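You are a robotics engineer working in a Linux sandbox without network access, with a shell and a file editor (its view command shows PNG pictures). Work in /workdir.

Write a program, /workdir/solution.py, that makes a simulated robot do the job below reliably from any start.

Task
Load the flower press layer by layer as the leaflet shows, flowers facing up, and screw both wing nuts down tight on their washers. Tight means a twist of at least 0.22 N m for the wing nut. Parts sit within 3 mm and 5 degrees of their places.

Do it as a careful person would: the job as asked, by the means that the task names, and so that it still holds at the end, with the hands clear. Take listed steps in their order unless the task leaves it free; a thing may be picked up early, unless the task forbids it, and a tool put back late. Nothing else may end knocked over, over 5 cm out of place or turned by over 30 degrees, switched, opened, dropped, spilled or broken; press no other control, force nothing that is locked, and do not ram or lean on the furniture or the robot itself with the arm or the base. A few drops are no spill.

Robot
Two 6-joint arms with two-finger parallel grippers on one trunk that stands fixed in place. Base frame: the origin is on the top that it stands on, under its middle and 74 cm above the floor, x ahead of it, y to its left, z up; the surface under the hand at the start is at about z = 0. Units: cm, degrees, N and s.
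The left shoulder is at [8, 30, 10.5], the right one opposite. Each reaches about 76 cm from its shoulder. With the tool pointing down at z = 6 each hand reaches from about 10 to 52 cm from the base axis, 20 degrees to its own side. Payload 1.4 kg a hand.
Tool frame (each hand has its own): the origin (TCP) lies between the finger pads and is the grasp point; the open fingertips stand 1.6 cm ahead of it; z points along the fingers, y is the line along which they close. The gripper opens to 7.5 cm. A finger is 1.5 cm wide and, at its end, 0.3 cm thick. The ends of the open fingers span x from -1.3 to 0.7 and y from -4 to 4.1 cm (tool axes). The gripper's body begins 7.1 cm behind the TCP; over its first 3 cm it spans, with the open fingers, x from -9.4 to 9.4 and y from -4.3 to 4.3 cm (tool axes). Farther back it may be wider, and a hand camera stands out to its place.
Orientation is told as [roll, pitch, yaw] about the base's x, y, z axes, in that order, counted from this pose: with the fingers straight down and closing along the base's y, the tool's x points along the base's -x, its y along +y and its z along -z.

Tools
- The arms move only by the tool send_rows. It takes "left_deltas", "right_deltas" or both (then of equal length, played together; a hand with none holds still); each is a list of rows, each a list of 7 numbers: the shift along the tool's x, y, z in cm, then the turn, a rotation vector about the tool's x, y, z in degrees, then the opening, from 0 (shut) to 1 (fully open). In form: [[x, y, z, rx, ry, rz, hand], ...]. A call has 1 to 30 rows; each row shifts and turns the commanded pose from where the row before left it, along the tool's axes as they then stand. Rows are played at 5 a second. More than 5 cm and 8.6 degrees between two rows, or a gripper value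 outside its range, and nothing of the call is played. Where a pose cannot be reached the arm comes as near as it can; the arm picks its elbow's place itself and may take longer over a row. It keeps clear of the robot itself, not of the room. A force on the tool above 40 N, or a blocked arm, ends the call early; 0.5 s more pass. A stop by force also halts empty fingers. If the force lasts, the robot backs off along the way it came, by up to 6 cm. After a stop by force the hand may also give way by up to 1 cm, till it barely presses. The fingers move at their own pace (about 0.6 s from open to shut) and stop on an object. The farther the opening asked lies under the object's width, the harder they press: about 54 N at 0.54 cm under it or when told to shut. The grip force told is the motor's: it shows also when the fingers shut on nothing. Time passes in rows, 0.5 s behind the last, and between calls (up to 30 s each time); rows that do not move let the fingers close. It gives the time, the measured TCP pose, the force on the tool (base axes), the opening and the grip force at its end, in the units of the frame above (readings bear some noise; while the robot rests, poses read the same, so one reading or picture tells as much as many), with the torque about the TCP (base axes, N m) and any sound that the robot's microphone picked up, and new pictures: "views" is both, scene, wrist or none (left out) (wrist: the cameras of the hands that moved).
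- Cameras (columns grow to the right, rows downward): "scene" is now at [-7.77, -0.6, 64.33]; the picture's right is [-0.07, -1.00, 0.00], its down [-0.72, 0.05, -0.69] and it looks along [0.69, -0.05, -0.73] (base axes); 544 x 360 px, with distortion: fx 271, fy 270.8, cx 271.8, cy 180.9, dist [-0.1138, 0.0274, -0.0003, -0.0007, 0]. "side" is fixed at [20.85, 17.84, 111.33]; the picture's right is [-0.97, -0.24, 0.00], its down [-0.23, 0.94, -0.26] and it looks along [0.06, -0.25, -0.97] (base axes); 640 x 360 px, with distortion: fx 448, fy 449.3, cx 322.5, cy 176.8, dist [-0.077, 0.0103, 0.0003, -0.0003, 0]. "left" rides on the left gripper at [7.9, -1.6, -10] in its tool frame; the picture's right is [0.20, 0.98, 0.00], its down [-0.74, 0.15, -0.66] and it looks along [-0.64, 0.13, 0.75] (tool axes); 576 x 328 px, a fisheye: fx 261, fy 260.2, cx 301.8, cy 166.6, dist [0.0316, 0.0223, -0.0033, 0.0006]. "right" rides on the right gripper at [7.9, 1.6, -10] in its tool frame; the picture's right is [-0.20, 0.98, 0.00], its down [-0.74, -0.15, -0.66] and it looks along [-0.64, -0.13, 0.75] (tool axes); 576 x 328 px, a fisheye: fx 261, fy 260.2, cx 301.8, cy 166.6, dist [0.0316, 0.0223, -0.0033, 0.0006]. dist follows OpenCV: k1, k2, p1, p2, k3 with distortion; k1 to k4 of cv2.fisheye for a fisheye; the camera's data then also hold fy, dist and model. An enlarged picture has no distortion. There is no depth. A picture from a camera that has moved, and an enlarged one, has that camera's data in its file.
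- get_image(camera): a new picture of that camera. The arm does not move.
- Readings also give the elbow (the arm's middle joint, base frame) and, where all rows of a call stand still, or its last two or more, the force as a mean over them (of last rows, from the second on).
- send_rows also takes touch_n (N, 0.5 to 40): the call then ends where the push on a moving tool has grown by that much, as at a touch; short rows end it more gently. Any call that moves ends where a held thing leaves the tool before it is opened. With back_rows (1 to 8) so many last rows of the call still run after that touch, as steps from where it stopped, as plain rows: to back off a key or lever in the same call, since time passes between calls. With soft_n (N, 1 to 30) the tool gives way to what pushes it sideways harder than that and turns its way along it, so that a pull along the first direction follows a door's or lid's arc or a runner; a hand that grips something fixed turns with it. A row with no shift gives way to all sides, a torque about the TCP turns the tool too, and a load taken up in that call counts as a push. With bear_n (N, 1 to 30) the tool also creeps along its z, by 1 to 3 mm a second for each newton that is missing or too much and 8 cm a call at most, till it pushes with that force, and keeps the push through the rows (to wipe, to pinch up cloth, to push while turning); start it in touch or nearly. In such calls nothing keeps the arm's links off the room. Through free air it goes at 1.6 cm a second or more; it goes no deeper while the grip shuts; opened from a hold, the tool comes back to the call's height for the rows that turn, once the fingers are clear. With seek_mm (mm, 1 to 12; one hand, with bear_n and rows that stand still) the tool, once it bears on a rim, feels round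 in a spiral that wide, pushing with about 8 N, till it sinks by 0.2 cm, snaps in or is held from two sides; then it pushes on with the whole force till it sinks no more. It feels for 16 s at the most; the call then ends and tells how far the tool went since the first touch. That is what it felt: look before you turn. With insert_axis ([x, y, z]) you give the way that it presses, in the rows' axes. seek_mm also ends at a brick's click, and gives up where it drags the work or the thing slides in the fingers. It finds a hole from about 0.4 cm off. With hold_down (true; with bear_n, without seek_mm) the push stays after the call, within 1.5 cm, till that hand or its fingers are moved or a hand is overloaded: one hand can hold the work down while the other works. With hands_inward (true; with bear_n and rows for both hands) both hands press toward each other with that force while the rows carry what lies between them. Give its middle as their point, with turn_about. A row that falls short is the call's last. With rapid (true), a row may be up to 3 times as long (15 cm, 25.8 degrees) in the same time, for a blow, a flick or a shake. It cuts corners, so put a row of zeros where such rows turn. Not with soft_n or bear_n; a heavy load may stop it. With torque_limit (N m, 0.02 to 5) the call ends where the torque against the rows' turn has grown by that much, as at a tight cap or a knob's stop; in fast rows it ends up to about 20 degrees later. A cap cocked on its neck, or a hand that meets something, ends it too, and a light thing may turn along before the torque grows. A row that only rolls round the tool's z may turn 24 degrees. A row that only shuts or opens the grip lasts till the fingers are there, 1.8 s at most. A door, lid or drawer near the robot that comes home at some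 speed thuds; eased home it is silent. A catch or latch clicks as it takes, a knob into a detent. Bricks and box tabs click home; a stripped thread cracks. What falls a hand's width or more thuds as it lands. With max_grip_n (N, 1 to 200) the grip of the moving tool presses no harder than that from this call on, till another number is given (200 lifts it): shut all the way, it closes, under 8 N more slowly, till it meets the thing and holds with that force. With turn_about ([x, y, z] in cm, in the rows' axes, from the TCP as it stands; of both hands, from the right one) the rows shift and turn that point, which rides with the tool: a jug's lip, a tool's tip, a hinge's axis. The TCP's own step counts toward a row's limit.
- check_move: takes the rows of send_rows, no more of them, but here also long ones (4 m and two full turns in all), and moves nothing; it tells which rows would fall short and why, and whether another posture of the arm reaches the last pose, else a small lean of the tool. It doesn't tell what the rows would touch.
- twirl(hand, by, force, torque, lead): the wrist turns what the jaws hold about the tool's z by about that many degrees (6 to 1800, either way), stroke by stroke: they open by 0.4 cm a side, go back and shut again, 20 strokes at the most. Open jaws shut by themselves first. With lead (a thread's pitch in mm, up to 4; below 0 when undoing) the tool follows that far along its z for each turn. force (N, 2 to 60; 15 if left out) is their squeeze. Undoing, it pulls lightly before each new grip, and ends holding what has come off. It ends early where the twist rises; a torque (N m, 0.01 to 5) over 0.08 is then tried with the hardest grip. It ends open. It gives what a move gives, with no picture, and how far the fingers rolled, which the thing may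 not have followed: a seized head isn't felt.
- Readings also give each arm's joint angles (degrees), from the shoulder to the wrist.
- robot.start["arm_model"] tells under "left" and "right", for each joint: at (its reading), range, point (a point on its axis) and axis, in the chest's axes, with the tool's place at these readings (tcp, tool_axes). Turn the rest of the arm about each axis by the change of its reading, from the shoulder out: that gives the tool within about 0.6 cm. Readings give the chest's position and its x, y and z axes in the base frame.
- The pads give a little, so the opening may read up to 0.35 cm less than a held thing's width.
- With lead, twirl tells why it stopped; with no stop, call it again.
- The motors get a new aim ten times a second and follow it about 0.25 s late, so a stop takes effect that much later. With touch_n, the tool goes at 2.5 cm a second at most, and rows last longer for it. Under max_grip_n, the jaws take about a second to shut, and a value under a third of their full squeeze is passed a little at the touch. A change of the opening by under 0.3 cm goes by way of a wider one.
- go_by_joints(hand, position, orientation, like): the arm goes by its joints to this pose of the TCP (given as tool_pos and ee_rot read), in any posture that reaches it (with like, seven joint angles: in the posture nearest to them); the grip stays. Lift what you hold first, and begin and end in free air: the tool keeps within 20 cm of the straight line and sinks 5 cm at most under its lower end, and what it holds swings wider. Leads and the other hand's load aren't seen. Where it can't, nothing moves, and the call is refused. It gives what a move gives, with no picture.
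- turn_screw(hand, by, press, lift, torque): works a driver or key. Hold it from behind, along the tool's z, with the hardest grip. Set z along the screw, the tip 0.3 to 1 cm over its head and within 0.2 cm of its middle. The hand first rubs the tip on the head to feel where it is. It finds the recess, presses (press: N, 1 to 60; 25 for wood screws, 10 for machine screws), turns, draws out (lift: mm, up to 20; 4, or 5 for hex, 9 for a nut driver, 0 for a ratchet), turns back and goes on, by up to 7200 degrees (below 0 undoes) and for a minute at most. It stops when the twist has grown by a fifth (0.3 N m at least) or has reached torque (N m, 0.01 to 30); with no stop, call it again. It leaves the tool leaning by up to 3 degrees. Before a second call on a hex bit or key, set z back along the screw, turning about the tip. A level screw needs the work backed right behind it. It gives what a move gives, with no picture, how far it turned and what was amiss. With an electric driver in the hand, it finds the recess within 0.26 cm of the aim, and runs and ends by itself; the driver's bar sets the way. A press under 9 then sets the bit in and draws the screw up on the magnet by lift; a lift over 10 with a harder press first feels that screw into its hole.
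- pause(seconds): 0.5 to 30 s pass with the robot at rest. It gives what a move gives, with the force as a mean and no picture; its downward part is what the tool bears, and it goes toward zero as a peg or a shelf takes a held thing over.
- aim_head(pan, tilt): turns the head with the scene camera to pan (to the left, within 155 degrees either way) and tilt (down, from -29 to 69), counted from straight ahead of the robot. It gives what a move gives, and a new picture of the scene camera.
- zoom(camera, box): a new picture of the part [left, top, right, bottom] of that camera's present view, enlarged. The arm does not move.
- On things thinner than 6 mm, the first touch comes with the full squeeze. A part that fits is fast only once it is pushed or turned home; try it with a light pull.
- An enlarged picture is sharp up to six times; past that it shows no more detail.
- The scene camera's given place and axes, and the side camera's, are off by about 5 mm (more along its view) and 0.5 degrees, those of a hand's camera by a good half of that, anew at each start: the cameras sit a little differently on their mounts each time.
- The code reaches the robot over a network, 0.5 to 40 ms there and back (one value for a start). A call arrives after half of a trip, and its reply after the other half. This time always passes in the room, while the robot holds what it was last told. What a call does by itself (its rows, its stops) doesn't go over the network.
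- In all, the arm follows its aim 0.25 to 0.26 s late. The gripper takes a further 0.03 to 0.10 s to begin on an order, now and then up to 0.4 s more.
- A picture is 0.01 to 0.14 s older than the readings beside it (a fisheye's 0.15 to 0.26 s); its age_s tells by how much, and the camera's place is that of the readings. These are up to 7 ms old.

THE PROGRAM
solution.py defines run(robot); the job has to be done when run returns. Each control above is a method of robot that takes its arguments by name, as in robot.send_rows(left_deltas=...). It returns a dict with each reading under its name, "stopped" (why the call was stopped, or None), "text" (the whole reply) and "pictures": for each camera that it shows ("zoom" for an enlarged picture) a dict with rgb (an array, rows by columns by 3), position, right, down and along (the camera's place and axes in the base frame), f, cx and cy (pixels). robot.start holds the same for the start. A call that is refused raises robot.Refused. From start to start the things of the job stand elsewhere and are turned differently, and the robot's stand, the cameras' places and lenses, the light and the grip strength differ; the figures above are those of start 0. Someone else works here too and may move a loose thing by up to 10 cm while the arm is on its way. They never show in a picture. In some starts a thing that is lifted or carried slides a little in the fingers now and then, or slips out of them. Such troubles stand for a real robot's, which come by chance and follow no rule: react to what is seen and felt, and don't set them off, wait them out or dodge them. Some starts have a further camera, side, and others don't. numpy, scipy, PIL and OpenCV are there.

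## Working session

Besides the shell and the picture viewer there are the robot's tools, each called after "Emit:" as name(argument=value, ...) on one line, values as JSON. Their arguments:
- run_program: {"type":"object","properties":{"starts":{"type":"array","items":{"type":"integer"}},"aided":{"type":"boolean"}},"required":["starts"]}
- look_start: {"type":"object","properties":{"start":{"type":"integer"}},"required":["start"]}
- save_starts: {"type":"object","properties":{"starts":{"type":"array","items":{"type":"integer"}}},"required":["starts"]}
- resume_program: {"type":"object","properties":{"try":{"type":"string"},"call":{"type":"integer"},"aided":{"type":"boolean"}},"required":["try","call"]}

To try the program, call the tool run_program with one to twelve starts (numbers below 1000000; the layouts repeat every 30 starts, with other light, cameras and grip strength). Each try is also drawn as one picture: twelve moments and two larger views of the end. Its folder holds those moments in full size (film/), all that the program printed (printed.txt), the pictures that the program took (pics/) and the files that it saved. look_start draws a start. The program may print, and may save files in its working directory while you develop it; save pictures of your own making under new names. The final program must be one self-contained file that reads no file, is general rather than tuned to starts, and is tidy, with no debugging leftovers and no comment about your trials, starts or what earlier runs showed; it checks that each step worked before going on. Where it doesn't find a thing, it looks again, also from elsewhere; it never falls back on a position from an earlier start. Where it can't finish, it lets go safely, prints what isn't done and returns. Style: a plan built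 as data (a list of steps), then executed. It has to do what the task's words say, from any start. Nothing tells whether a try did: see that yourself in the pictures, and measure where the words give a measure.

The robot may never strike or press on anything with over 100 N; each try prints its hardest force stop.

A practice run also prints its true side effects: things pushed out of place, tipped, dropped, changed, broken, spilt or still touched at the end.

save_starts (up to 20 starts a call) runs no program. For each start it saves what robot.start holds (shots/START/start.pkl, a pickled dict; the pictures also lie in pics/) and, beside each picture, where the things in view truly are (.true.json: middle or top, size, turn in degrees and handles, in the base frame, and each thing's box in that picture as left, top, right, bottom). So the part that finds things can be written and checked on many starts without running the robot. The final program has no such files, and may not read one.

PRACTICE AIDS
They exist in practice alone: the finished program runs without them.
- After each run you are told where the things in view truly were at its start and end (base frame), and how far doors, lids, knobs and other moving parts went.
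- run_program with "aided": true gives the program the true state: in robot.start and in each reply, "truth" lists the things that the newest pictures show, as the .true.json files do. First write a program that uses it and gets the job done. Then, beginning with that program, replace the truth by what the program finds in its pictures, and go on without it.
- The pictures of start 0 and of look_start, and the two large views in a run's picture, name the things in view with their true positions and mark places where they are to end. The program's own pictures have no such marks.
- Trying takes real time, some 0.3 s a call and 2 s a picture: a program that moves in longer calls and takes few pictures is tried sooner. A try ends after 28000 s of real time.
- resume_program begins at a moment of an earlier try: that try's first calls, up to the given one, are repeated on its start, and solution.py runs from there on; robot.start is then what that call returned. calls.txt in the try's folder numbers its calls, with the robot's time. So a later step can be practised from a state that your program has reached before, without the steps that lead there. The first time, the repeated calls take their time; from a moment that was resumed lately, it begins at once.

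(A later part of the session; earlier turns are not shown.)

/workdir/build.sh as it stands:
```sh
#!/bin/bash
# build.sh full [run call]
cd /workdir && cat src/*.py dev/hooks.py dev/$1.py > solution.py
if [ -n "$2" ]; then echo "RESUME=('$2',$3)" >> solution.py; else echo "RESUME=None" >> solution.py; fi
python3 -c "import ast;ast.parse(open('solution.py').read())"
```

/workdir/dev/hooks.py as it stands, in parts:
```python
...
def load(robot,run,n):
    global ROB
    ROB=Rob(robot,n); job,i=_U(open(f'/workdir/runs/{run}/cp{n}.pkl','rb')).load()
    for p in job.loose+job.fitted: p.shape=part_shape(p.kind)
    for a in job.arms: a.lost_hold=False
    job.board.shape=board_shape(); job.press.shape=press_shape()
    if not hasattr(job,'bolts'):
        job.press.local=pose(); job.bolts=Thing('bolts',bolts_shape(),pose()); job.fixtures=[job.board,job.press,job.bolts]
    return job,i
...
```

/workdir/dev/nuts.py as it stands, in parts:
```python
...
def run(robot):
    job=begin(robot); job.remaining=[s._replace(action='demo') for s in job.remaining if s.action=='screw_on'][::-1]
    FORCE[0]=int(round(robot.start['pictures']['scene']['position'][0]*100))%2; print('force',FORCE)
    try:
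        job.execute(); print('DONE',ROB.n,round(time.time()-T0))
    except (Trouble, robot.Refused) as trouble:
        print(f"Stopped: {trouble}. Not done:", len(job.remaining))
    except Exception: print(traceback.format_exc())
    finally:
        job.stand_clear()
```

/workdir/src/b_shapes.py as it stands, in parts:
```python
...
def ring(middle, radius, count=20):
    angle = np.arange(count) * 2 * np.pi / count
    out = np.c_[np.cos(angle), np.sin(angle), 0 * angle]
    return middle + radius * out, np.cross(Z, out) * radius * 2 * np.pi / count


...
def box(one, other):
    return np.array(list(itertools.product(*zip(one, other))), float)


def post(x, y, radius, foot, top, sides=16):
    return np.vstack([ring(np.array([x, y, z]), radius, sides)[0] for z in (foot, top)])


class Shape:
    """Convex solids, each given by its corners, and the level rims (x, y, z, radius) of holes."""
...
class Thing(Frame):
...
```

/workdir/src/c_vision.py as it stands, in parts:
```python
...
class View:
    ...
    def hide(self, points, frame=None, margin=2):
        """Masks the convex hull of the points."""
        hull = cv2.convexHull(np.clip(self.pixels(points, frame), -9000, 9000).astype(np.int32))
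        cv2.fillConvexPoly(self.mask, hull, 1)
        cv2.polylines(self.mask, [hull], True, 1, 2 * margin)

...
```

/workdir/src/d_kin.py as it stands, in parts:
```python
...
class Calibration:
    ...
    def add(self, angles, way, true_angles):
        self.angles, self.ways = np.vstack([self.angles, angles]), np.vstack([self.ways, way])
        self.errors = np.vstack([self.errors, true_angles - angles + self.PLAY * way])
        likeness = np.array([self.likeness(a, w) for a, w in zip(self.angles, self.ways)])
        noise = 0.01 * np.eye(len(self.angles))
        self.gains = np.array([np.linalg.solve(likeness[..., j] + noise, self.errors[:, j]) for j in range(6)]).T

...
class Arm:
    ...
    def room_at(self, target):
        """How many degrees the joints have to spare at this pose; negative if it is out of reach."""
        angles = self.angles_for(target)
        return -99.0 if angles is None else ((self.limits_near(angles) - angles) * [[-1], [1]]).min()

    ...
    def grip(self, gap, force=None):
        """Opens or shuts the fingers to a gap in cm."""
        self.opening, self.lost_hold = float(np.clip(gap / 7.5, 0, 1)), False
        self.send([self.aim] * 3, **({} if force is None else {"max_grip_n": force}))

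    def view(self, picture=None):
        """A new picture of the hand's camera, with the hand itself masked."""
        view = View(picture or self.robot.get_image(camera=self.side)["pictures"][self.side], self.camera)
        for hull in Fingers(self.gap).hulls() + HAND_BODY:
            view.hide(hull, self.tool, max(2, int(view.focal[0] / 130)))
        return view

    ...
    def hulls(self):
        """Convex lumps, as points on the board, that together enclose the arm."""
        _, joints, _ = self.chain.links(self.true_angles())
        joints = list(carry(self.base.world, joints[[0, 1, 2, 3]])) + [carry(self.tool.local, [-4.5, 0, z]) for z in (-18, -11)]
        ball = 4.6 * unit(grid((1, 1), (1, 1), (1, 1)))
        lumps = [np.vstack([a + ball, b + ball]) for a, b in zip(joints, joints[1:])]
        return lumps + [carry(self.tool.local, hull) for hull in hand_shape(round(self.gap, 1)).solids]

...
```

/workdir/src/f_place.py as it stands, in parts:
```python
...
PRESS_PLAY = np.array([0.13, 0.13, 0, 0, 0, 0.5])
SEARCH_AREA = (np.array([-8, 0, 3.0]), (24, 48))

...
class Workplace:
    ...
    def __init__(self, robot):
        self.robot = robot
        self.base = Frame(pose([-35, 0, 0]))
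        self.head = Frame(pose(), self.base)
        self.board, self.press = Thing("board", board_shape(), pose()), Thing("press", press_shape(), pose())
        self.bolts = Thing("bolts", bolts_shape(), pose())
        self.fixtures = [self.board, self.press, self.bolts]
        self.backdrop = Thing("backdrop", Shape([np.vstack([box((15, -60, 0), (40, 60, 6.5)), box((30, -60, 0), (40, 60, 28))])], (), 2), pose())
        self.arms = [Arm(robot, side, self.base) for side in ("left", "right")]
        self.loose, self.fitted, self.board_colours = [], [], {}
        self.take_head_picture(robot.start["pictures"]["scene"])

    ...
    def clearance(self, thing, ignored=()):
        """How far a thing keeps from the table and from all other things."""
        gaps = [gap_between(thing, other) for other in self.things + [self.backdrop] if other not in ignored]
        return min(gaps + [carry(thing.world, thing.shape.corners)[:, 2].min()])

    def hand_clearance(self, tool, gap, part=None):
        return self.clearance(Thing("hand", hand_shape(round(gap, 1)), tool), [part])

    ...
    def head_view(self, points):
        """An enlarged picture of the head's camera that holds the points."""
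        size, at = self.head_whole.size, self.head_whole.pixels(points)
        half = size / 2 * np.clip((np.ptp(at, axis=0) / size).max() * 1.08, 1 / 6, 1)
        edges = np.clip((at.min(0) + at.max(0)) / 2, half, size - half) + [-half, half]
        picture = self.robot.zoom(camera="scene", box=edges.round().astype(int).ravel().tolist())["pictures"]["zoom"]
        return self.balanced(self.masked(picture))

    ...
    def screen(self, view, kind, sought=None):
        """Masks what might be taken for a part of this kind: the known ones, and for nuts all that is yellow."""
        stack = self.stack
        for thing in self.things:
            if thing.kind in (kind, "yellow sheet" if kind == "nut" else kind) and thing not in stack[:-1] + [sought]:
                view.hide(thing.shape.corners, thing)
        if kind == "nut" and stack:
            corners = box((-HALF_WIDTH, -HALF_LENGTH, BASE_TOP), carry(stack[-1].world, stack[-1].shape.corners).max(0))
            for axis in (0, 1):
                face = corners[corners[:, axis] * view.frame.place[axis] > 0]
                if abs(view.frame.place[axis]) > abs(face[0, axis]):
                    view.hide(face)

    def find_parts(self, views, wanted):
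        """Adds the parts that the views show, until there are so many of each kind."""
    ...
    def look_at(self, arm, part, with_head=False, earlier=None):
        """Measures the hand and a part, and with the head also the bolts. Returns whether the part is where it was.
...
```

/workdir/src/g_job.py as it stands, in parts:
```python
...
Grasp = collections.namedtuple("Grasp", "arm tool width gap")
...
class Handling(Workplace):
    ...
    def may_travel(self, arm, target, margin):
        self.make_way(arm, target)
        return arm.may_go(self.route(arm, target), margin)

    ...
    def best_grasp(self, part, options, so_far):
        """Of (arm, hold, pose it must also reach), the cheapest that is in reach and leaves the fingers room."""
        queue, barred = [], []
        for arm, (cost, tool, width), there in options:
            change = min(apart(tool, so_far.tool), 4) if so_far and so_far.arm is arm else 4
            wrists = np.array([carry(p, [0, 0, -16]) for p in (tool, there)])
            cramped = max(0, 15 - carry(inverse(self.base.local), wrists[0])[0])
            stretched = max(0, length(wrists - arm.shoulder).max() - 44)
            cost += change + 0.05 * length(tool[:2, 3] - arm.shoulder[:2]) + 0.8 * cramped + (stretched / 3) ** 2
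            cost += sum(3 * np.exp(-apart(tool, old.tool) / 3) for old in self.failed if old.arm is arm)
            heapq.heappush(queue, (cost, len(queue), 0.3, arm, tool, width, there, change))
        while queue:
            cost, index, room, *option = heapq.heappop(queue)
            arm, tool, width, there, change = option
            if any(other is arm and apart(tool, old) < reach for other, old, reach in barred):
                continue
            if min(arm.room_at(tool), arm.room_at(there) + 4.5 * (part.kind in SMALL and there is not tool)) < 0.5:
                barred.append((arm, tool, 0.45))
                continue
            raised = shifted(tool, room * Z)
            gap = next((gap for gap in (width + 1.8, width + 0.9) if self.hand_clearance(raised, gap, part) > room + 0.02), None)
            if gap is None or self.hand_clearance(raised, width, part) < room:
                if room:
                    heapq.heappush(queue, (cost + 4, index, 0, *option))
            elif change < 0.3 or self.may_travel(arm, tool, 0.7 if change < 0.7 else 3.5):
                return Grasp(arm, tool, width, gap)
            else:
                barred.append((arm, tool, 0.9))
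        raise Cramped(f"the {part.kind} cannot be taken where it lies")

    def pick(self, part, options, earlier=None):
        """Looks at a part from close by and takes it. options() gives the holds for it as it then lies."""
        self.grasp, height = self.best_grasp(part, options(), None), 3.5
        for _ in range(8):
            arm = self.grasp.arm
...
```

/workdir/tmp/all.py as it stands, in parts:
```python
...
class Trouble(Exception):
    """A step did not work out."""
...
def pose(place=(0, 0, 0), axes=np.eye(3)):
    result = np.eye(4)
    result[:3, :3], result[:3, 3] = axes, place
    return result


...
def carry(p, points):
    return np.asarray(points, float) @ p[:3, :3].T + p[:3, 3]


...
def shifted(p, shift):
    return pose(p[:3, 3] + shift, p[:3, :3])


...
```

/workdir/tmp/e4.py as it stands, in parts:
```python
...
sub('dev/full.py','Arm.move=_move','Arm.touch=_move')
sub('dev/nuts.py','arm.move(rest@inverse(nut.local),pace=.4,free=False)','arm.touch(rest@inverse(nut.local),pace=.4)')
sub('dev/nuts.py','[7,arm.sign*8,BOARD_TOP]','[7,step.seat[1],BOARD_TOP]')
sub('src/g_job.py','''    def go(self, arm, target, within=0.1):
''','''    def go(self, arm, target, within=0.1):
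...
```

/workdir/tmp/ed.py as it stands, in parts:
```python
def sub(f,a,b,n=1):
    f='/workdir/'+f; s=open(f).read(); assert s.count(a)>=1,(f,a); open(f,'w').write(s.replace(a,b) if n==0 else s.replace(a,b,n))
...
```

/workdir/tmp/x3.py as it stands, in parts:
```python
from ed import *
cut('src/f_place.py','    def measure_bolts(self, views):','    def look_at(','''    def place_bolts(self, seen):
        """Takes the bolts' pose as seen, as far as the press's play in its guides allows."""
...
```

```bash
cd /workdir && cat src/b_shapes.py; cat src/e_find.py
```

```text
# ---------------------------------------------------------------- shapes of the things

def line(start, end, spacing=0.3, trim=0.12):
    """Points along an edge, and the step from each to the next."""
    start, end = np.array(start, float), np.array(end, float)
    span = length(end - start)
    count = max(1, int(span / spacing))
    margin = min(0.5, max(trim / span, 0.5 / count))
    return start + np.linspace(margin, 1 - margin, count)[:, None] * (end - start), np.tile((end - start) / count, (count, 1))


def ring(middle, radius, count=20):
    angle = np.arange(count) * 2 * np.pi / count
    out = np.c_[np.cos(angle), np.sin(angle), 0 * angle]
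    return middle + radius * out, np.cross(Z, out) * radius * 2 * np.pi / count


def joined(pieces):
    return tuple(np.concatenate(column) for column in zip(*pieces))


def box(one, other):
    return np.array(list(itertools.product(*zip(one, other))), float)


def post(x, y, radius, foot, top, sides=16):
    return np.vstack([ring(np.array([x, y, z]), radius, sides)[0] for z in (foot, top)])


class Shape:
    """Convex solids, each given by its corners, and the level rims (x, y, z, radius) of holes."""

    def __init__(self, solids, rims=(), spacing=0.3):
        self.solids, self.corners = solids, np.vstack(solids)
        self.rims = [ring(np.array(rim[:3]), rim[3], 20) for rim in rims]
        planes, edges = [], []
        for solid in solids:
            hull = spatial.ConvexHull(solid)
            planes.append(np.unique(hull.equations.round(6), axis=0))
            for i, j in np.argwhere(hull.neighbors > np.arange(len(hull.neighbors))[:, None]):
                faces = hull.equations[[i, hull.neighbors[i, j]]]
                cosine = faces[0, :3] @ faces[1, :3]
                if cosine < 0.9999:
                    ends = solid[np.delete(hull.simplices[i], j)]
                    points, steps = line(*ends, min(spacing, max(0.12, length(ends[1] - ends[0]) / 20)), 0.4 * spacing)
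                    edges.append((points, steps, np.tile(faces, (len(points), 1, 1)), np.full(len(points), cosine < 0.5)))
        self.points, self.steps, self.faces, self.sharp = joined(edges)
        self.planes, self.firsts = np.vstack(planes), np.cumsum([0] + [len(p) for p in planes[:-1]])
        self.middle = (self.corners.min(0) + self.corners.max(0)) / 2
        self.radius = length(self.corners - self.middle).max()

    def outline(self, eye):
        facing = (self.faces @ np.r_[eye, 1] > 0).sum(1)
        shown = (facing == 1) | ((facing == 2) & self.sharp)
        return joined([(self.points[shown], self.steps[shown])] + self.rims)

    def cast(self, points, ends):
        """At what share of its way to an end each line from a point last leaves a solid; 0 if it meets none."""
        here = points @ self.planes[:, :3].T + self.planes[:, 3] + 0.02
        rise = (ends - points) @ self.planes[:, :3].T + 1e-9
        enter = np.maximum.reduceat(np.where(rise < 0, -here / rise, 0), self.firsts, 1)
        leave = np.minimum.reduceat(np.where(rise > 0, -here / rise, 1), self.firsts, 1)
        return np.where(leave > np.maximum(enter, 0), leave, 0).max(1)

    def hides(self, points, eye):
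        hidden = length(np.cross(unit(points - eye), self.middle - eye)) < self.radius
        if hidden.any():
            hidden[hidden] = self.cast(points[hidden], eye) > 0
        return hidden

    def clearance(self, points):
        """About how far each point lies outside the solids."""
        return np.maximum.reduceat(points @ self.planes[:, :3].T + self.planes[:, 3], self.firsts, 1).min(1)


class Thing(Frame):
    def __init__(self, kind, shape, local, parent=None):
        super().__init__(local, parent)
        self.kind, self.shape = kind, shape

    @property
    def middle(self):
        return carry(self.world, self.shape.middle)


def heights(points, things):
    """The height of the highest surface at each point's x and y."""
    feet, tops = points * [1, 1, 0], np.zeros(len(points))
    for thing in things:
        into = inverse(thing.world)
        tops = np.maximum(tops, 20 * thing.shape.cast(carry(into, feet), carry(into, feet + 20 * Z)))
    return np.where(tops > 0, tops + 0.02, 0)


BOARD_TOP, RAIL_TOP, BASE_TOP, BOLT_TOP, PEG_TOP = 1.8, 2.6, 3.8, 8.5, 2.7
BOARD_BOX = np.array([[-19.49, -37.93, 0], [13.4, 37.93, BOARD_TOP]])
HALF_WIDTH, HALF_LENGTH, BOLT_Y = 2.6, 8.8, 7.3
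WASHER_RADIUS, BOSS_RADIUS, BOSS_HEIGHT, WING_SPAN = 1.095, 0.75, 1.01, 4.0
WING = [(0.6, 0.2), (1.205, 0.42), (1.99, 1.305), (1.95, 1.84), (1.855, 2.045), (1.665, 2.155), (1.195, 2.125),
        (1.065, 2.01), (0.61, 1.015)]
WING_TIPS, WING_GRIP, PITCH = np.array([[0, -1.97, 1.57], [0, 1.97, 1.57]]), 0.87, 0.1
LYING = 116
RESTING_TILTS = np.array([0, 90, LYING])
BOSS_SIDES, BOSS_ENDS = np.array([[-BOSS_RADIUS, 0, 0.65], [BOSS_RADIUS, 0, 0.65]]), np.array([[0, 0, 0], [0, 0, 1.6]])
THICKNESS = {"card": 0.4, "yellow sheet": 0.4, "blue sheet": 0.4, "blotter": 0.4, "plate": 1.2, "washer": 0.3}


def board_shape():
    slab = box(*BOARD_BOX)
    slab[::2, :2] -= 0.17 * np.sign(slab[::2, :2])
    solids = [slab]
    for s in (-1, 1):
        solids += [post(-11, 9 * s, 0.27, BOARD_TOP, PEG_TOP - 0.07), post(-11, 3 * s, 0.55, BOARD_TOP, PEG_TOP)]
        solids += [box((2.68 * s, -7.48, BOARD_TOP), (3.48 * s, 7.48, 2.7)),
                   box((-1.56, 8.88 * s, BOARD_TOP), (1.56, 9.68 * s, 2.7))]
        solids += [box((-18.3, y - 0.38, BOARD_TOP), (12.4 if s > 0 else 4.1, y + 0.38, RAIL_TOP)) for y in (20.3 * s, 30.7 * s)]
    return Shape(solids)


def press_shape():
    return Shape([box((-HALF_WIDTH, -HALF_LENGTH, BOARD_TOP), (HALF_WIDTH, HALF_LENGTH, BASE_TOP))])


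def bolts_shape():
    return Shape([np.vstack([post(0, y, 0.285, BASE_TOP, BOLT_TOP - 0.2), post(0, y, 0.18, BASE_TOP, BOLT_TOP)])
                  for y in (-BOLT_Y, BOLT_Y)], (), 0.15)


@functools.cache
def part_shape(kind):
    """A part's origin is the middle of its underside; a nut's wings stand along its y axis."""
    if kind == "nut":
        wings = [np.array([(x, s * y, z) for y, z in WING for x in (-0.16, 0.16)]) for s in (-1, 1)]
        return Shape([post(0, 0, BOSS_RADIUS, 0, BOSS_HEIGHT, 32)] + wings, [(0, 0, z, 0.33) for z in (0, BOSS_HEIGHT)], 0.12)
    top = THICKNESS[kind]
    if kind == "washer":
        return Shape([post(0, 0, WASHER_RADIUS, 0, top, 40)], [(0, 0, top, 0.35)], 0.12)
    return Shape([box((-HALF_WIDTH, -HALF_LENGTH, 0), (HALF_WIDTH, HALF_LENGTH, top))],
                 [(0, y, top, 0.4) for y in (-BOLT_Y, BOLT_Y)])


class Fingers:
    """The silhouette of the fingers in the tool's axes, as the hand's camera sees it."""
    TIP = 1.55

    def __init__(self, gap):
        self.gap = gap

    def outline(self, eye):
        pieces = []
        for s in (-1, 1):
            tip, knee, root, front, back, heel = self.placed(s, [
                (0.62, 0.26, 1.48), (0.68, 0.71, -1.29), (0.69, 2.3, -5.1),
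                (0.62, 0, 1.48), (-0.7, 0, 1.48), (-4.36, 0.13, -3)])
            pieces += [line(tip, knee, 0.15, 0.3), line(knee, root, 0.2, 0.4), line(tip, front, 0.08, 0.09),
                       line(front, back, 0.2, 0.25), line(back, heel, 0.25, 0.5)]
        return joined(pieces)

    def placed(self, side, points):
        return (np.array(points, float) + [0, self.gap / 2, 0]) * [1, side, 1]

    def hulls(self):
        """Convex pieces of both fingers, the two tips first."""
        levels = [(self.TIP, -0.7, 0.28), (-1.3, -3.0, 0.72), (-5.8, -6.6, 2.65), (-7.1, -7.6, 2.7)]
        slices = [box((back, 0, z), (0.7, thick, z))[::2] for z, back, thick in levels]
        return [self.placed(s, np.vstack(pair)) for pair in zip(slices, slices[1:]) for s in (-1, 1)]

    def tips(self):
        return np.vstack(self.hulls()[:2])


HAND_BODY = [box((-9.4, y, -10), (1.0, y + 3.5, -6.9)) for y in (-7, -3.5, 0, 3.5)]


@functools.cache
def hand_shape(gap=None):
    """The hand with its camera; given no gap, without the fingers."""
    return Shape(([] if gap is None else Fingers(gap).hulls()) + HAND_BODY + [box((0, -3.5, -15), (9.6, 3.5, -8))])


def gap_between(one, other):
    """About how far two things are from touching."""
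    into = inverse(other.world) @ one.world
    least = 3.0
    for points, shape in ((carry(into, one.shape.points), other.shape), (carry(inverse(into), other.shape.points), one.shape)):
        points = points[np.all((points > shape.corners.min(0) - least) & (points < shape.corners.max(0) + least), 1)]
        least = min(least, shape.clearance(points).min(initial=least))
    return least

# ---------------------------------------------------------------- finding things by their colour

TONES = {"board": (0, 0, 0), "table": (-0.08, -0.09, 0.17), "press": (-0.01, 0.12, -0.16), "card": (-0.34, 0.17, -0.24),
         "yellow sheet": (0.26, -0.1, -0.16), "blue sheet": (0.08, -0.25, 0.31), "blotter": (0.25, -0.1, 0.17),
         "plate": (-0.61, 0.21, -0.06)}
GREY = (-0.075, 0.15)


class TopView:
    """The views' tones as seen from straight above, if everything lay at the height of `middle`."""

    def __init__(self, views, middle, half, scale):
        xs, ys = (np.arange(-h, h, 1 / scale) for h in half)
        self.points, self.scale = middle + np.stack(np.meshgrid(xs, ys, 0, indexing="ij"), -1)[:, :, 0], scale
        self.tones, self.seen_by = np.zeros(self.points.shape), np.full(self.points.shape[:2], -1)
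        for index, view in enumerate(views):
            at = view.pixels(self.points)
            new = view.shows(at) & (self.seen_by < 0)
            self.tones[new], self.seen_by[new] = view.tones(view.sample(at))[new], index

    def likeness(self, kind):
        """How much each spot looks like a kind of part. Steel is grey at any brightness, and unlike what is around it."""
        if kind == "washer":
            n = self.scale
            around = ndimage.median_filter(self.tones[::n, ::n], (5, 5, 1)).repeat(n, 0).repeat(n, 1)
            share = np.clip(length((self.tones - around) / [0.12, 0.06, 0.07]) - 0.4, 0, 1)
            share *= np.exp(-0.5 * length((self.tones[..., 1:] - GREY) / [0.07, 0.09]) ** 2)
        else:
            odds = {name: np.exp(-0.5 * length((self.tones - tone) / [0.15, 0.06, 0.07]) ** 2) for name, tone in TONES.items()}
            share = odds[kind] / (sum(odds.values()) + 0.002)
        return np.where(self.seen_by < 0, 0.25, share)

    def match(self, likeness, outside, reach, yaws):
        """The score and pose at which a figure best covers the likeness, with a rim that does not.

        outside(x, y) tells how far outside the figure a point lies.
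        """
        steps = np.arange(-int(reach * self.scale), int(reach * self.scale) + 1) / self.scale
        x, y = np.meshgrid(steps, steps, indexing="ij")
        best = (-1, None)
        for yaw in yaws:
            c, s = np.cos(np.radians(yaw)), np.sin(np.radians(yaw))
            distance = outside(c * x + s * y, c * y - s * x)
            inside, rim = distance < 0, (distance > 0) & (distance < 0.5 + 0.07 * reach)
            scores = cv2.filter2D(likeness.astype(np.float32), -1, inside / inside.sum() - 0.7 * rim / rim.sum(),
                                  borderType=cv2.BORDER_CONSTANT)
            at = np.unravel_index(scores.argmax(), scores.shape)
            if scores[at] > best[0]:
                best = (scores[at], pose(self.points[at], turn(Z * yaw)))
        return best

    def covered(self, where, outside):
        local = carry(inverse(where), self.points)
        return outside(local[..., 0], local[..., 1]) < 0.5


def outside_strip(x, y):
    return np.maximum(np.abs(x) - HALF_WIDTH, np.abs(y) - HALF_LENGTH)


def outside_washer(x, y):
    return np.hypot(x, y) - WASHER_RADIUS


def outside_board(x, y):
    low, high = BOARD_BOX
    return np.maximum.reduce([low[0] - x, x - high[0], low[1] - y, y - high[1]])


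def underside(part):
    """Points of a part that may bear on what it lies on."""
    if part.kind == "nut":
        return part.shape.points[::3]
    spots = grid((HALF_WIDTH, 0.25), (HALF_LENGTH, 0.25), 0)
    return spots[(outside_washer if part.kind == "washer" else outside_strip)(spots[:, 0], spots[:, 1]) < 0]


def afloat(part, shift, supports):
    """How high a part, if shifted, is above what is under it; a bolt through a hole does not count."""
    points = carry(part.world, underside(part)) + shift
    return np.sort(points[:, 2] - heights(points, supports))[0 if part.kind == "nut" else 10]


def come_to_rest(part, eye, supports):
    """Slides a part along the line of sight until it lies on something."""
    ray = (part.middle - eye) / (part.middle - eye)[2]
    for z in np.arange(min(9.0, eye[2] - 4), -1.5, -0.3):
        rise = z - part.place[2]
        if (gap := afloat(part, ray * rise, supports)) < 0.15:
            part.local = shifted(part.local, ray * (rise - gap))
            return


def pin_down(views, part, others, spreads, enough=0.72):
    """Fits a part to the views, searching around its pose if need be. Returns the share of its outline on edges."""
    start, fine = part.local, (5, 4, 3, 2, 2)
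    quality = fit(views, [part], {part: spreads}, others, fine)[part][0]
    if quality < enough:
        first, part.local = part.local, start
        blur = max(view.focal[0] / length(view.frame.place - part.place) for view in views) * 0.05 + 1
        strip = part.shape.radius > 5
        shifts = grid((0.6, 0.15), (1.8, 0.15), (0.9, 0.15), 0, 0, 0) if strip else grid(*[(0.8, 0.1)] * 3, 0, 0, 0)
        turns = grid(0, 0, 0, (14, 1), (8, 2), (4, 1)) if strip else grid(0, 0, 0, (24, 4), (24, 4), 0)
        for size in (1, 0.5):
            for steps in (shifts, turns):
                search(views, [part], part, size * steps @ np.kron(np.eye(2), part.local[:3, :3].T), others, blur)
        second = fit(views, [part], {part: [0.4] * 3 + [5] * 3}, others, (8, 6) + fine)[part][0]
        if second > quality + 0.08:
            return second
        part.local = first
    return quality


def find_flat_parts(views, kind, count, supports, area):
    """Up to so many strips or washers."""
    washer = kind == "washer"
    top = TopView(views, *area, 7 if washer else 3)
    likeness = top.likeness(kind)
    outside, reach, yaws = (outside_washer, 2, [0]) if washer else (outside_strip, 10.5, np.arange(-90, 90, 5))
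    found = []
    for _ in range(count + 3 + 5 * washer):
        score, where = top.match(likeness, outside, reach, yaws)
        if score < 0.2 or len(found) == count:
            break
        covered = top.covered(where, outside)
        likeness[covered] = 0
        part = Thing(kind, part_shape(kind), where)
        eye = views[top.seen_by[covered].max()].frame.place
        part.local = shifted(where, -Z * THICKNESS[kind])
        come_to_rest(part, eye, supports)
        search(views, [part], part, grid((0.5, 0.1), (0.5, 0.1), 0, 0, 0, 0 if washer else (3, 1)), supports + [part], 1)
        if pin_down(views, part, supports + [part], [0.3, 0.3, 0, 0, 0, 2]) > (1.35 - score if washer else 0.5):
            come_to_rest(part, eye, supports)
            found += [part] if abs(part.place[0] - area[0][0]) < area[1][0] - 2 else []
    return found


def is_brass(tones):
    green, red, blue = np.moveaxis(tones, -1, 0)
    return (blue < np.minimum(-0.45, -2.2 * red)) & (red > -0.15) & (green > -2)


def find_nuts(views, count, supports, area):
    """Rough places of up to so many nuts."""
    top = TopView(views, *area, 6)
    patches = is_brass(top.tones)
    labels, number = ndimage.label(ndimage.binary_dilation(patches, iterations=3))
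    sizes = ndimage.sum(patches, labels, np.arange(1, number + 1)) / top.scale ** 2
    found = []
    for index in [i for i in np.argsort(-sizes) if 0.2 < sizes[i] < 16][:count]:
        patch = patches & (labels == index + 1)
        nut = Thing("nut", part_shape("nut"), pose(top.points[patch].mean(0) - Z))
        come_to_rest(nut, views[top.seen_by[patch].max()].frame.place, supports)
        found.append(nut)
    return found


class Silhouette:
    """The brass in a view around a point, to compare poses of a nut with. Small patches of glare beside it may be metal too."""
    SIZE = 96

    def __init__(self, view, point):
        self.view, self.into = view, inverse(view.frame.world)
        self.scale = self.SIZE / 8 * length(point - view.frame.place) / view.focal[0]
        self.corner = view.pixels(point) - self.SIZE / 2 / self.scale
        at = self.corner + np.stack(np.meshgrid(*[np.arange(self.SIZE)] * 2), -1) / self.scale
        self.shown = view.shows(at)
        colours = view.sample(at, cv2.GaussianBlur(view.image, (0, 0), 0.8))
        brass = is_brass(view.tones(colours)) & self.shown
        self.metal, beside = brass.copy(), ndimage.binary_dilation(brass, iterations=2)
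        for channel in (0, 1):
            blobs, _ = ndimage.label(colours[..., channel] > 243)
            small = np.bincount(blobs.ravel()) < 3.5 * (self.SIZE / 8) ** 2
            self.metal |= small[blobs] & np.isin(blobs, blobs[beside]) & self.shown
        labels, _ = ndimage.label(ndimage.binary_dilation(self.metal, iterations=4))
        self.metal &= labels == np.bincount(labels[brass], minlength=1).argmax()
        self.brass = brass & self.metal

    def drawn(self, where):
        image = np.zeros((self.SIZE, self.SIZE), np.uint8)
        for solid in part_shape("nut").solids:
            at = (self.view.project(carry(self.into @ where, solid)) - self.corner) * self.scale
            cv2.fillConvexPoly(image, cv2.convexHull((at * 8).astype(np.int32)), 1, shift=3)
        return (image > 0) & self.shown

    def centred(self, where):
        """The pose, shifted so that its picture is centred on the brass and, if seen from close by, about as large."""
        drawn = self.drawn(where)
        if not drawn.any() or not self.brass.any():
            return where
        down, right = (np.argwhere(self.metal).mean(0) - np.argwhere(drawn).mean(0)) * 8 / self.SIZE
        where = shifted(where, self.into[:3, :3].T @ [right, down, 0])
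        ray = carry(where, part_shape("nut").middle) - self.view.frame.place
        model, seen = (cv2.contourArea(cv2.convexHull(np.argwhere(mask).astype(np.int32))) + 1 for mask in (drawn, self.metal))
        farther = np.clip(length(ray) * (np.sqrt(0.92 * model / seen) - 1), -2.5, 2.5)
        return shifted(where, unit(ray) * farther * (length(ray) < 30))


def unrest(where):
    """By how many degrees a nut's pose is off those that it can have on level ground."""
    return max(abs(np.degrees(np.arcsin(where[2, 1]))), np.abs(slope(where) - RESTING_TILTS).min())


def match_nut(views, nut, others, any_way):
    """Finds a nut's pose from its silhouettes and then its edges. Returns how well both agree, from 0 to 1."""
    shapes = [Silhouette(view, nut.middle) for view in views]

    def overlap(where):
        pairs = [(shape.drawn(where), shape) for shape in shapes]
        return sum((a & b.metal).sum() for a, b in pairs) / (sum((a | b.brass).sum() for a, b in pairs) + 1)

    def about_middle(axes):
        return pose(nut.middle - axes @ nut.shape.middle, axes)

    def climbed(where):
        score, tilt = overlap(where), 7 * (slope(where) > 0.01)
        for size in (1, 1, 1, 0.5, 0.5, 0.25):
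            for step in np.vstack([np.eye(6), -np.eye(6)]) * [0.2, 0.2, 0.2, tilt, tilt, 7] * size:
                trial = nudged(where @ pose(nut.shape.middle), step) @ pose(-nut.shape.middle)
                if (better := overlap(trial)) > score:
                    score, where = better, trial
        return where

    def likeliest(count, tilts, spins):
        turns = [turn(Z * yaw) @ turn(Y * tilt) @ turn(Z * spin) for tilt in tilts for spin in spins
                 for yaw in range(0, 360 if tilt else 180, 20 if len(tilts) > 1 else 10)]
        return sorted((shapes[0].centred(about_middle(axes)) for axes in turns), key=overlap)[-count:]

    results, parent = [], nut.parent
    guesses = [nut.world] + ([] if parent else [shapes[0].centred(nut.world)])
    if any_way:
        guesses += [guess for tilt in RESTING_TILTS for guess in likeliest(2, [tilt], [0])]
        guesses += likeliest(4, (35, 65, 90, LYING, 150, 180), (0, -35, 35, 90))
    reaches = (10, 8, 6, 4, 3, 2) if length(views[0].frame.place - nut.middle) < 30 else (6, 4, 3, 2, 2)
    for where in guesses:
        nut.local, nut.parent = climbed(where), None
        quality = fit(views, [nut], {nut: [0.3] * 3 + [6] * 3}, others, reaches)[nut][0]
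        results.append((overlap(nut.local), quality, nut.local))
    shared, quality, nut.local = max(results, key=lambda result: result[0] + result[1] + 0.1 * (parent is None and unrest(result[2]) < 8))
    nut.attach(parent)
    return min((shared + quality) / 2, 3.5 * shared)
```

```bash
cd /workdir && cp -r src src_bak7 && cat tmp/ed.py && cat src/c_vision.py | sed -n 1,110p
```

```text
def sub(f,a,b,n=1):
    f='/workdir/'+f; s=open(f).read(); assert s.count(a)>=1,(f,a); open(f,'w').write(s.replace(a,b) if n==0 else s.replace(a,b,n))
def cut(f,start,end,new):
    f='/workdir/'+f; s=open(f).read(); a=s.index(start); b=s.index(end,a) if end else len(s); open(f,'w').write(s[:a]+new+s[b:])

# ---------------------------------------------------------------- pictures and model fitting

def camera_pose(picture):
    axes = np.array([picture["right"], picture["down"], picture["along"]], float).T
    return pose(picture["position"], squared(axes))


class View:
    """A picture, the frame of its camera, and a mask of what the robot hides in it."""

    def __init__(self, picture, frame):
        self.frame = frame
        self.image = picture["rgb"].astype(np.float32)
        self.size = np.array(self.image.shape[1::-1])
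        self.focal = np.array([picture["f"], picture.get("fy", picture["f"])])
        self.centre = np.array([picture["cx"], picture["cy"]])
        self.model, self.dist = picture.get("model"), picture.get("dist")
        self.mask = np.zeros(self.image.shape[:2], np.uint8)
        self.maps = {}
        self.board_colour = np.array([190.0, 168.0, 138.0])

    def project(self, points):
        """Pixels of points that are given in the camera's axes."""
        k, side = self.dist, points[..., :2]
        if self.model == "fisheye":
            radius = length(side) + 1e-9
            angle = np.minimum(np.arctan2(radius, points[..., 2]), 1.7)
            a = angle * angle
            flat = side * (angle * (1 + a * (k[0] + a * (k[1] + a * (k[2] + a * k[3])))) / radius)[..., None]
        else:
            flat = side / np.maximum(points[..., 2:], 0.1)
            if k is not None:
                x, y = flat[..., 0], flat[..., 1]
                a = np.minimum(x * x + y * y, 4)
                gain = 1 + a * (k[0] + a * (k[1] + a * k[4]))
                flat = np.stack([x * gain + 2 * k[2] * x * y + k[3] * (a + 2 * x * x),
                                 y * gain + 2 * k[3] * x * y + k[2] * (a + 2 * y * y)], -1)
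        return flat * self.focal + self.centre

    def pixels(self, points, frame=None):
        to_camera = inverse(self.frame.world)
        return self.project(carry(to_camera if frame is None else to_camera @ frame.world, points))

    def sample(self, pixels, image=None):
        image = self.image if image is None else image
        where = np.clip(pixels, -1, 4000).reshape(len(pixels), -1, 2).astype(np.float32)
        values = cv2.remap(image, where, None, cv2.INTER_LINEAR, borderMode=cv2.BORDER_REPLICATE)
        return values.reshape(*pixels.shape[:-1], -1)

    def tones(self, colours):
        """Logarithms of green, of red over green and of blue over green, all against the board's."""
        red, green, blue = np.moveaxis(np.log((colours + 3) / (self.board_colour + 3)), -1, 0)
        return np.stack([green, red - green, blue - green], -1)

    def shows(self, pixels):
        inside = np.all((pixels > 3) & (pixels < self.size - 4), -1)
        at = np.clip(pixels, 0, self.size - 1).astype(int)
        return inside & (self.mask[at[..., 1], at[..., 0]] == 0)

    def hide(self, points, frame=None, margin=2):
        """Masks the convex hull of the points."""
        hull = cv2.convexHull(np.clip(self.pixels(points, frame), -9000, 9000).astype(np.int32))
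        cv2.fillConvexPoly(self.mask, hull, 1)
        cv2.polylines(self.mask, [hull], True, 1, 2 * margin)

    def edge_maps(self, blur):
        """Capped edge strength across each of eight directions."""
        if blur not in self.maps:
            smooth = cv2.GaussianBlur(self.image, (0, 0), 1.0)
            gx, gy = cv2.Sobel(smooth, -1, 1, 0) / 8, cv2.Sobel(smooth, -1, 0, 1) / 8
            xx, xy, yy = (gx * gx).sum(2), (gx * gy).sum(2), (gy * gy).sum(2)
            maps = []
            for a in np.arange(8) * np.pi / 8:
                c, s = np.float32(np.cos(a)), np.float32(np.sin(a))
                across = np.sqrt(np.abs(c * c * xx + 2 * c * s * xy + s * s * yy))
                along = np.sqrt(np.abs(s * s * xx - 2 * c * s * xy + c * c * yy))
                strength = np.clip((across - along) / 12, 0, 1)
                strength[self.mask > 0] = 0.1
                maps.append(cv2.GaussianBlur(strength, (0, 0), blur))
            self.maps[blur] = np.array(maps)
        return self.maps[blur]


class Trace:
    """The stretches of a thing's outline that a view should show."""

    def __init__(self, view, thing, others):
        self.view, self.thing = view, thing
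        eye = view.frame.place
        points, steps = thing.shape.outline(carry(inverse(thing.world), eye))
        at = view.pixels(points, thing)
        seen = view.shows(at)
        for other in others:
            if seen.any():
                into = inverse(other.world)
                seen[seen] = ~other.shape.hides(carry(into @ thing.world, points[seen]), carry(into, eye))
        self.points, self.at = points[seen], at[seen]
        self.lengthwise = np.abs(unit(steps[seen])[:, 1]) > 0.9
        along = (view.pixels(self.points + 0.05 * steps[seen], thing) - self.at) * 20
        self.weight = np.minimum(length(along) / 3, 1)
        self.along = unit(along)
        self.normal = self.along[:, ::-1] * [-1, 1]

    def snap(self, reach):
        """Finds, across the outline, the clearest edge within so many pixels."""
        offsets = np.arange(-reach - 3, reach + 3.01, 0.5)
        lines = (self.at[:, None, None] + offsets[:, None, None] * self.normal[:, None, None]
                 + np.array([-1.0, 0, 1.0])[:, None] * self.along[:, None, None])
        profile = self.view.sample(lines).mean(2)
```

```bash
cd /workdir && ls runs | tail -30; cat sh2.sh; cat show.sh
```

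```text
034_start169
034_start19
034_start49
034_start79
035_start32
035_start34
035_start35
035_start36
035_start38
035_start39
035_start40
035_start41
035_start45
035_start46
035_start48
035_start79
036_start45
037_start199
037_start30
037_start33
037_start37
037_start42
037_start47
037_start53
037_start55
037_start56
037_start58
037_start62
037_start75
038_start55
#!/bin/bash
# usage: sh2.sh run from to
/workdir/show.sh $1 260 | grep -v -e CHECK -e calib -e found | sed -E 's/o\[([.0-9]+) [0-9. ]+\]/o\1/g; s/ press.*//; s/out of reach, approached as far as the arm can//; s/np.float64//g; s/([0-9]\.[0-9]{2})[0-9]+/\1/g; s/ \]/]/g' | awk -v a=${2:-0} -v b=${3:-99999} '{k=substr($1,2)+0} k>=a && k<=b' | awk '/barred/{n++; next} {if(n) print "   (barred x" n ")"; n=0; print}'
#!/bin/bash
d=$(ls -d /workdir/runs/$1 /workdir/runs/$1* 2>/dev/null | sort | head -1); f=$d/log.txt; [ -f $f ] || f=$d/printed.txt; sed -E 's/ +/ /g; s/look //; s/True //; s/\[ /[/g; s/\b0\././g' $f | cut -c1-${2:-190}
```

```bash
cd /workdir/tmp && cat > e30.py <<'EOF'
from ed import *
sub('src/b_shapes.py','''@functools.cache
def part_shape(kind):''','''def mast_shape():
    """The stand of the robot's head, in the robot's base frame."""
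    pole = np.vstack([ring(np.array(end), 2.4, 8)[0] for end in ((0, 0, 4), (-12, 0, 43))])
    return Shape([post(0, 0, 5.2, 0, 0.8), box((-3.6, -3.6, 0), (3.6, 3.6, 5)), pole], (), 1)


@functools.cache
def part_shape(kind):''')
sub('src/f_place.py','SEARCH_AREA = (np.array([-8, 0, 3.0]), (24, 48))','SEARCH_AREA = (np.array([-10, 0, 3.0]), (26, 48))')
sub('src/f_place.py','''        self.backdrop = Thing("backdrop", Shape([np.vstack([box((15, -60, 0), (40, 60, 6.5)), box((30, -60, 0), (40, 60, 28))])], (), 2), pose())
''','''        self.obstacles = [Thing("backdrop", backdrop_shape(), pose()), Thing("mast", mast_shape(), pose(), self.base)]
''')
sub('src/b_shapes.py','''def mast_shape():''','''def backdrop_shape():
    """The room behind the board, where the leaflet stands."""
    return Shape([np.vstack([box((15, -60, 0), (40, 60, 6.5)), box((30, -60, 0), (40, 60, 28))])], (), 2)


def mast_shape():''')
sub('src/f_place.py','self.things + [self.backdrop]','self.things + self.obstacles')
sub('src/g_job.py','''        queue, barred = [], []
        for arm, (cost''','''        queue, barred, tight = [], [], []
        for arm, (cost''')
sub('src/g_job.py','''                barred.append((arm, tool, 0.9))
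        raise Cramped''','''                barred.append((arm, tool, 0.9))
                tight.append(Grasp(arm, tool, width, gap))
        for margin in (0.7, 2):
            tight = [grasp for grasp in tight if self.may_travel(grasp.arm, grasp.tool, margin)] or tight * (margin > 1)
        if tight:
            return tight[0]
        raise Cramped''')
EOF
echo
```

```text
(no output)
```

```bash
cd /workdir/tmp && python3 - <<'EOF'
s=open('e30.py').read()
a=s.index("        for margin in (0.7, 2):"); b=s.index("        raise Cramped''')",a)
s=s[:a]+'''        for margin, grasp in itertools.product((2, 0.7), tight):
            if self.may_travel(grasp.arm, grasp.tool, margin):
                return grasp
'''+s[b:]
s+='''
sub('src/g_job.py',"""        for _, _, arm, (start, end) in sorted(options):
            stations = [shifted(start, share * (end - start)[:3, 3] + 0.15 * Z) for share in (0, 0.33, 0.67, 1)]
            if (all(self.hand_clearance(p, 0, part if index else None) > 0.17 for index, p in enumerate(stations))
                    and all(arm.room_at(p) > 1 and self.may_travel(arm, p, 2) for p in (end, start))):
                return arm, start, end
""","""        barred = set()
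        for _, _, way, (start, end) in sorted(options):
            arm, stations = way[0], [shifted(start, share * (end - start)[:3, 3] + 0.15 * Z) for share in (0, 0.33, 0.67, 1)]
            if way not in barred and all(self.hand_clearance(p, 0, part if index else None) > 0.17 for index, p in enumerate(stations)):
                if all(arm.room_at(p) > 1 and self.may_travel(arm, p, 1.5) for p in (end, start)):
                    return arm, start, end
                barred.add(way)
""")
sub('src/g_job.py',"options.append((cost, len(options), arm, ends))","options.append((cost, len(options), (arm, direction, yaw), ends))")
sub('src/g_job.py',"""        self.look_at(arm, part)
        arm.grip(0, 5)""","""        if not self.look_at(arm, part):
            raise Trouble(f"the {part.kind} is not where it was")
        arm.grip(0, 5)""")
sub('src/g_job.py',"""        self.find_parts(views, self.wanted)
        for (x, y), arm in""","""        self.find_parts(views, self.wanted)
        if len(self.loose) < len(self.wanted):
            self.find_parts([self.head_view(box((-38, -26, 0), (-20, 26, 3)))], self.wanted)
        for (x, y), arm in""")
sub('src/f_place.py',"""        for arm in self.arms:
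            for hull in arm.hulls():
                view.hide(hull, margin=max(1, int(view.focal[0] / 400)))
""","""        for hull in [hull for arm in self.arms for hull in arm.hulls()] + [carry(self.base.world, mast_shape().solids[0])]:
            view.hide(hull, margin=max(1, int(view.focal[0] / 400)))
""")
'''
open('e30.py','w').write(s)
EOF
sed -i 's/def mast_shape():\n//' e30.py; python3 e30.py && cd .. && grep -n "mast\|backdrop" src/*.py
```

```text
src/b_shapes.py:130:def backdrop_shape():
src/b_shapes.py:135:def mast_shape():
src/f_place.py:33:        self.obstacles = [Thing("backdrop", backdrop_shape(), pose()), Thing("mast", mast_shape(), pose(), self.base)]
src/f_place.py:88:        for hull in [hull for arm in self.arms for hull in arm.hulls()] + [carry(self.base.world, mast_shape().solids[0])]:
```

View /workdir/start0/pics/000_side.png

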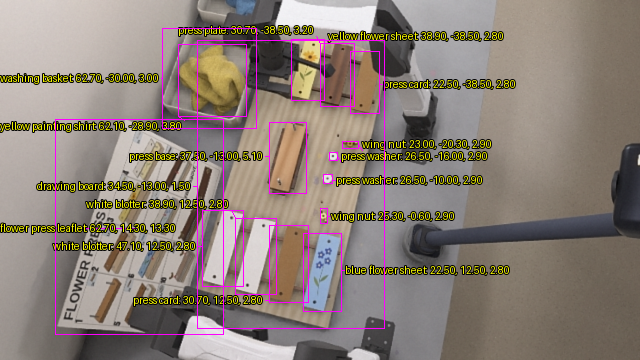

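```bash
cd /workdir/tmp && python3 - <<'EOF'
from ed import *
sub('src/f_place.py','''        self.obstacles = [Thing("backdrop", backdrop_shape(), pose()), Thing("mast", mast_shape(), pose(), self.base)]
''','''        self.backdrop, self.mast = Thing("backdrop", backdrop_shape(), pose()), Thing("mast", mast_shape(), pose(), self.base)
''')
sub('src/f_place.py','self.things + self.obstacles','self.things + [self.backdrop, self.mast]')
sub('src/f_place.py',"""        for hull in [hull for arm in self.arms for hull in arm.hulls()] + [carry(self.base.world, mast_shape().solids[0])]:
            view.hide(hull, margin=max(1, int(view.focal[0] / 400)))
""","""        for arm in self.arms:
            for hull in arm.hulls():
                view.hide(hull, margin=max(1, int(view.focal[0] / 400)))
""")
sub('src/f_place.py','''        """Masks what might be taken for a part of this kind: the known ones, and for nuts all that is yellow."""
        stack = self.stack
''','''        """Masks what might be taken for a part of this kind: the known ones, for washers the mast's foot, for nuts all that is yellow."""
        stack = self.stack
        if kind == "washer":
            view.hide(self.mast.shape.solids[0], self.mast)
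''')
sub('dev/hooks.py',"    if not hasattr(job,'bolts'):","    if not hasattr(job,'mast'): job.mast=Thing('mast',mast_shape(),pose(),job.base)\n    if not hasattr(job,'bolts'):")
sub('dev/nuts.py',"FORCE[0]=int(round(robot.start['pictures']['scene']['position'][0]*100))%2","FORCE[0]=0")
EOF
cd .. && ./build.sh nuts
```

```text
(no output)
```

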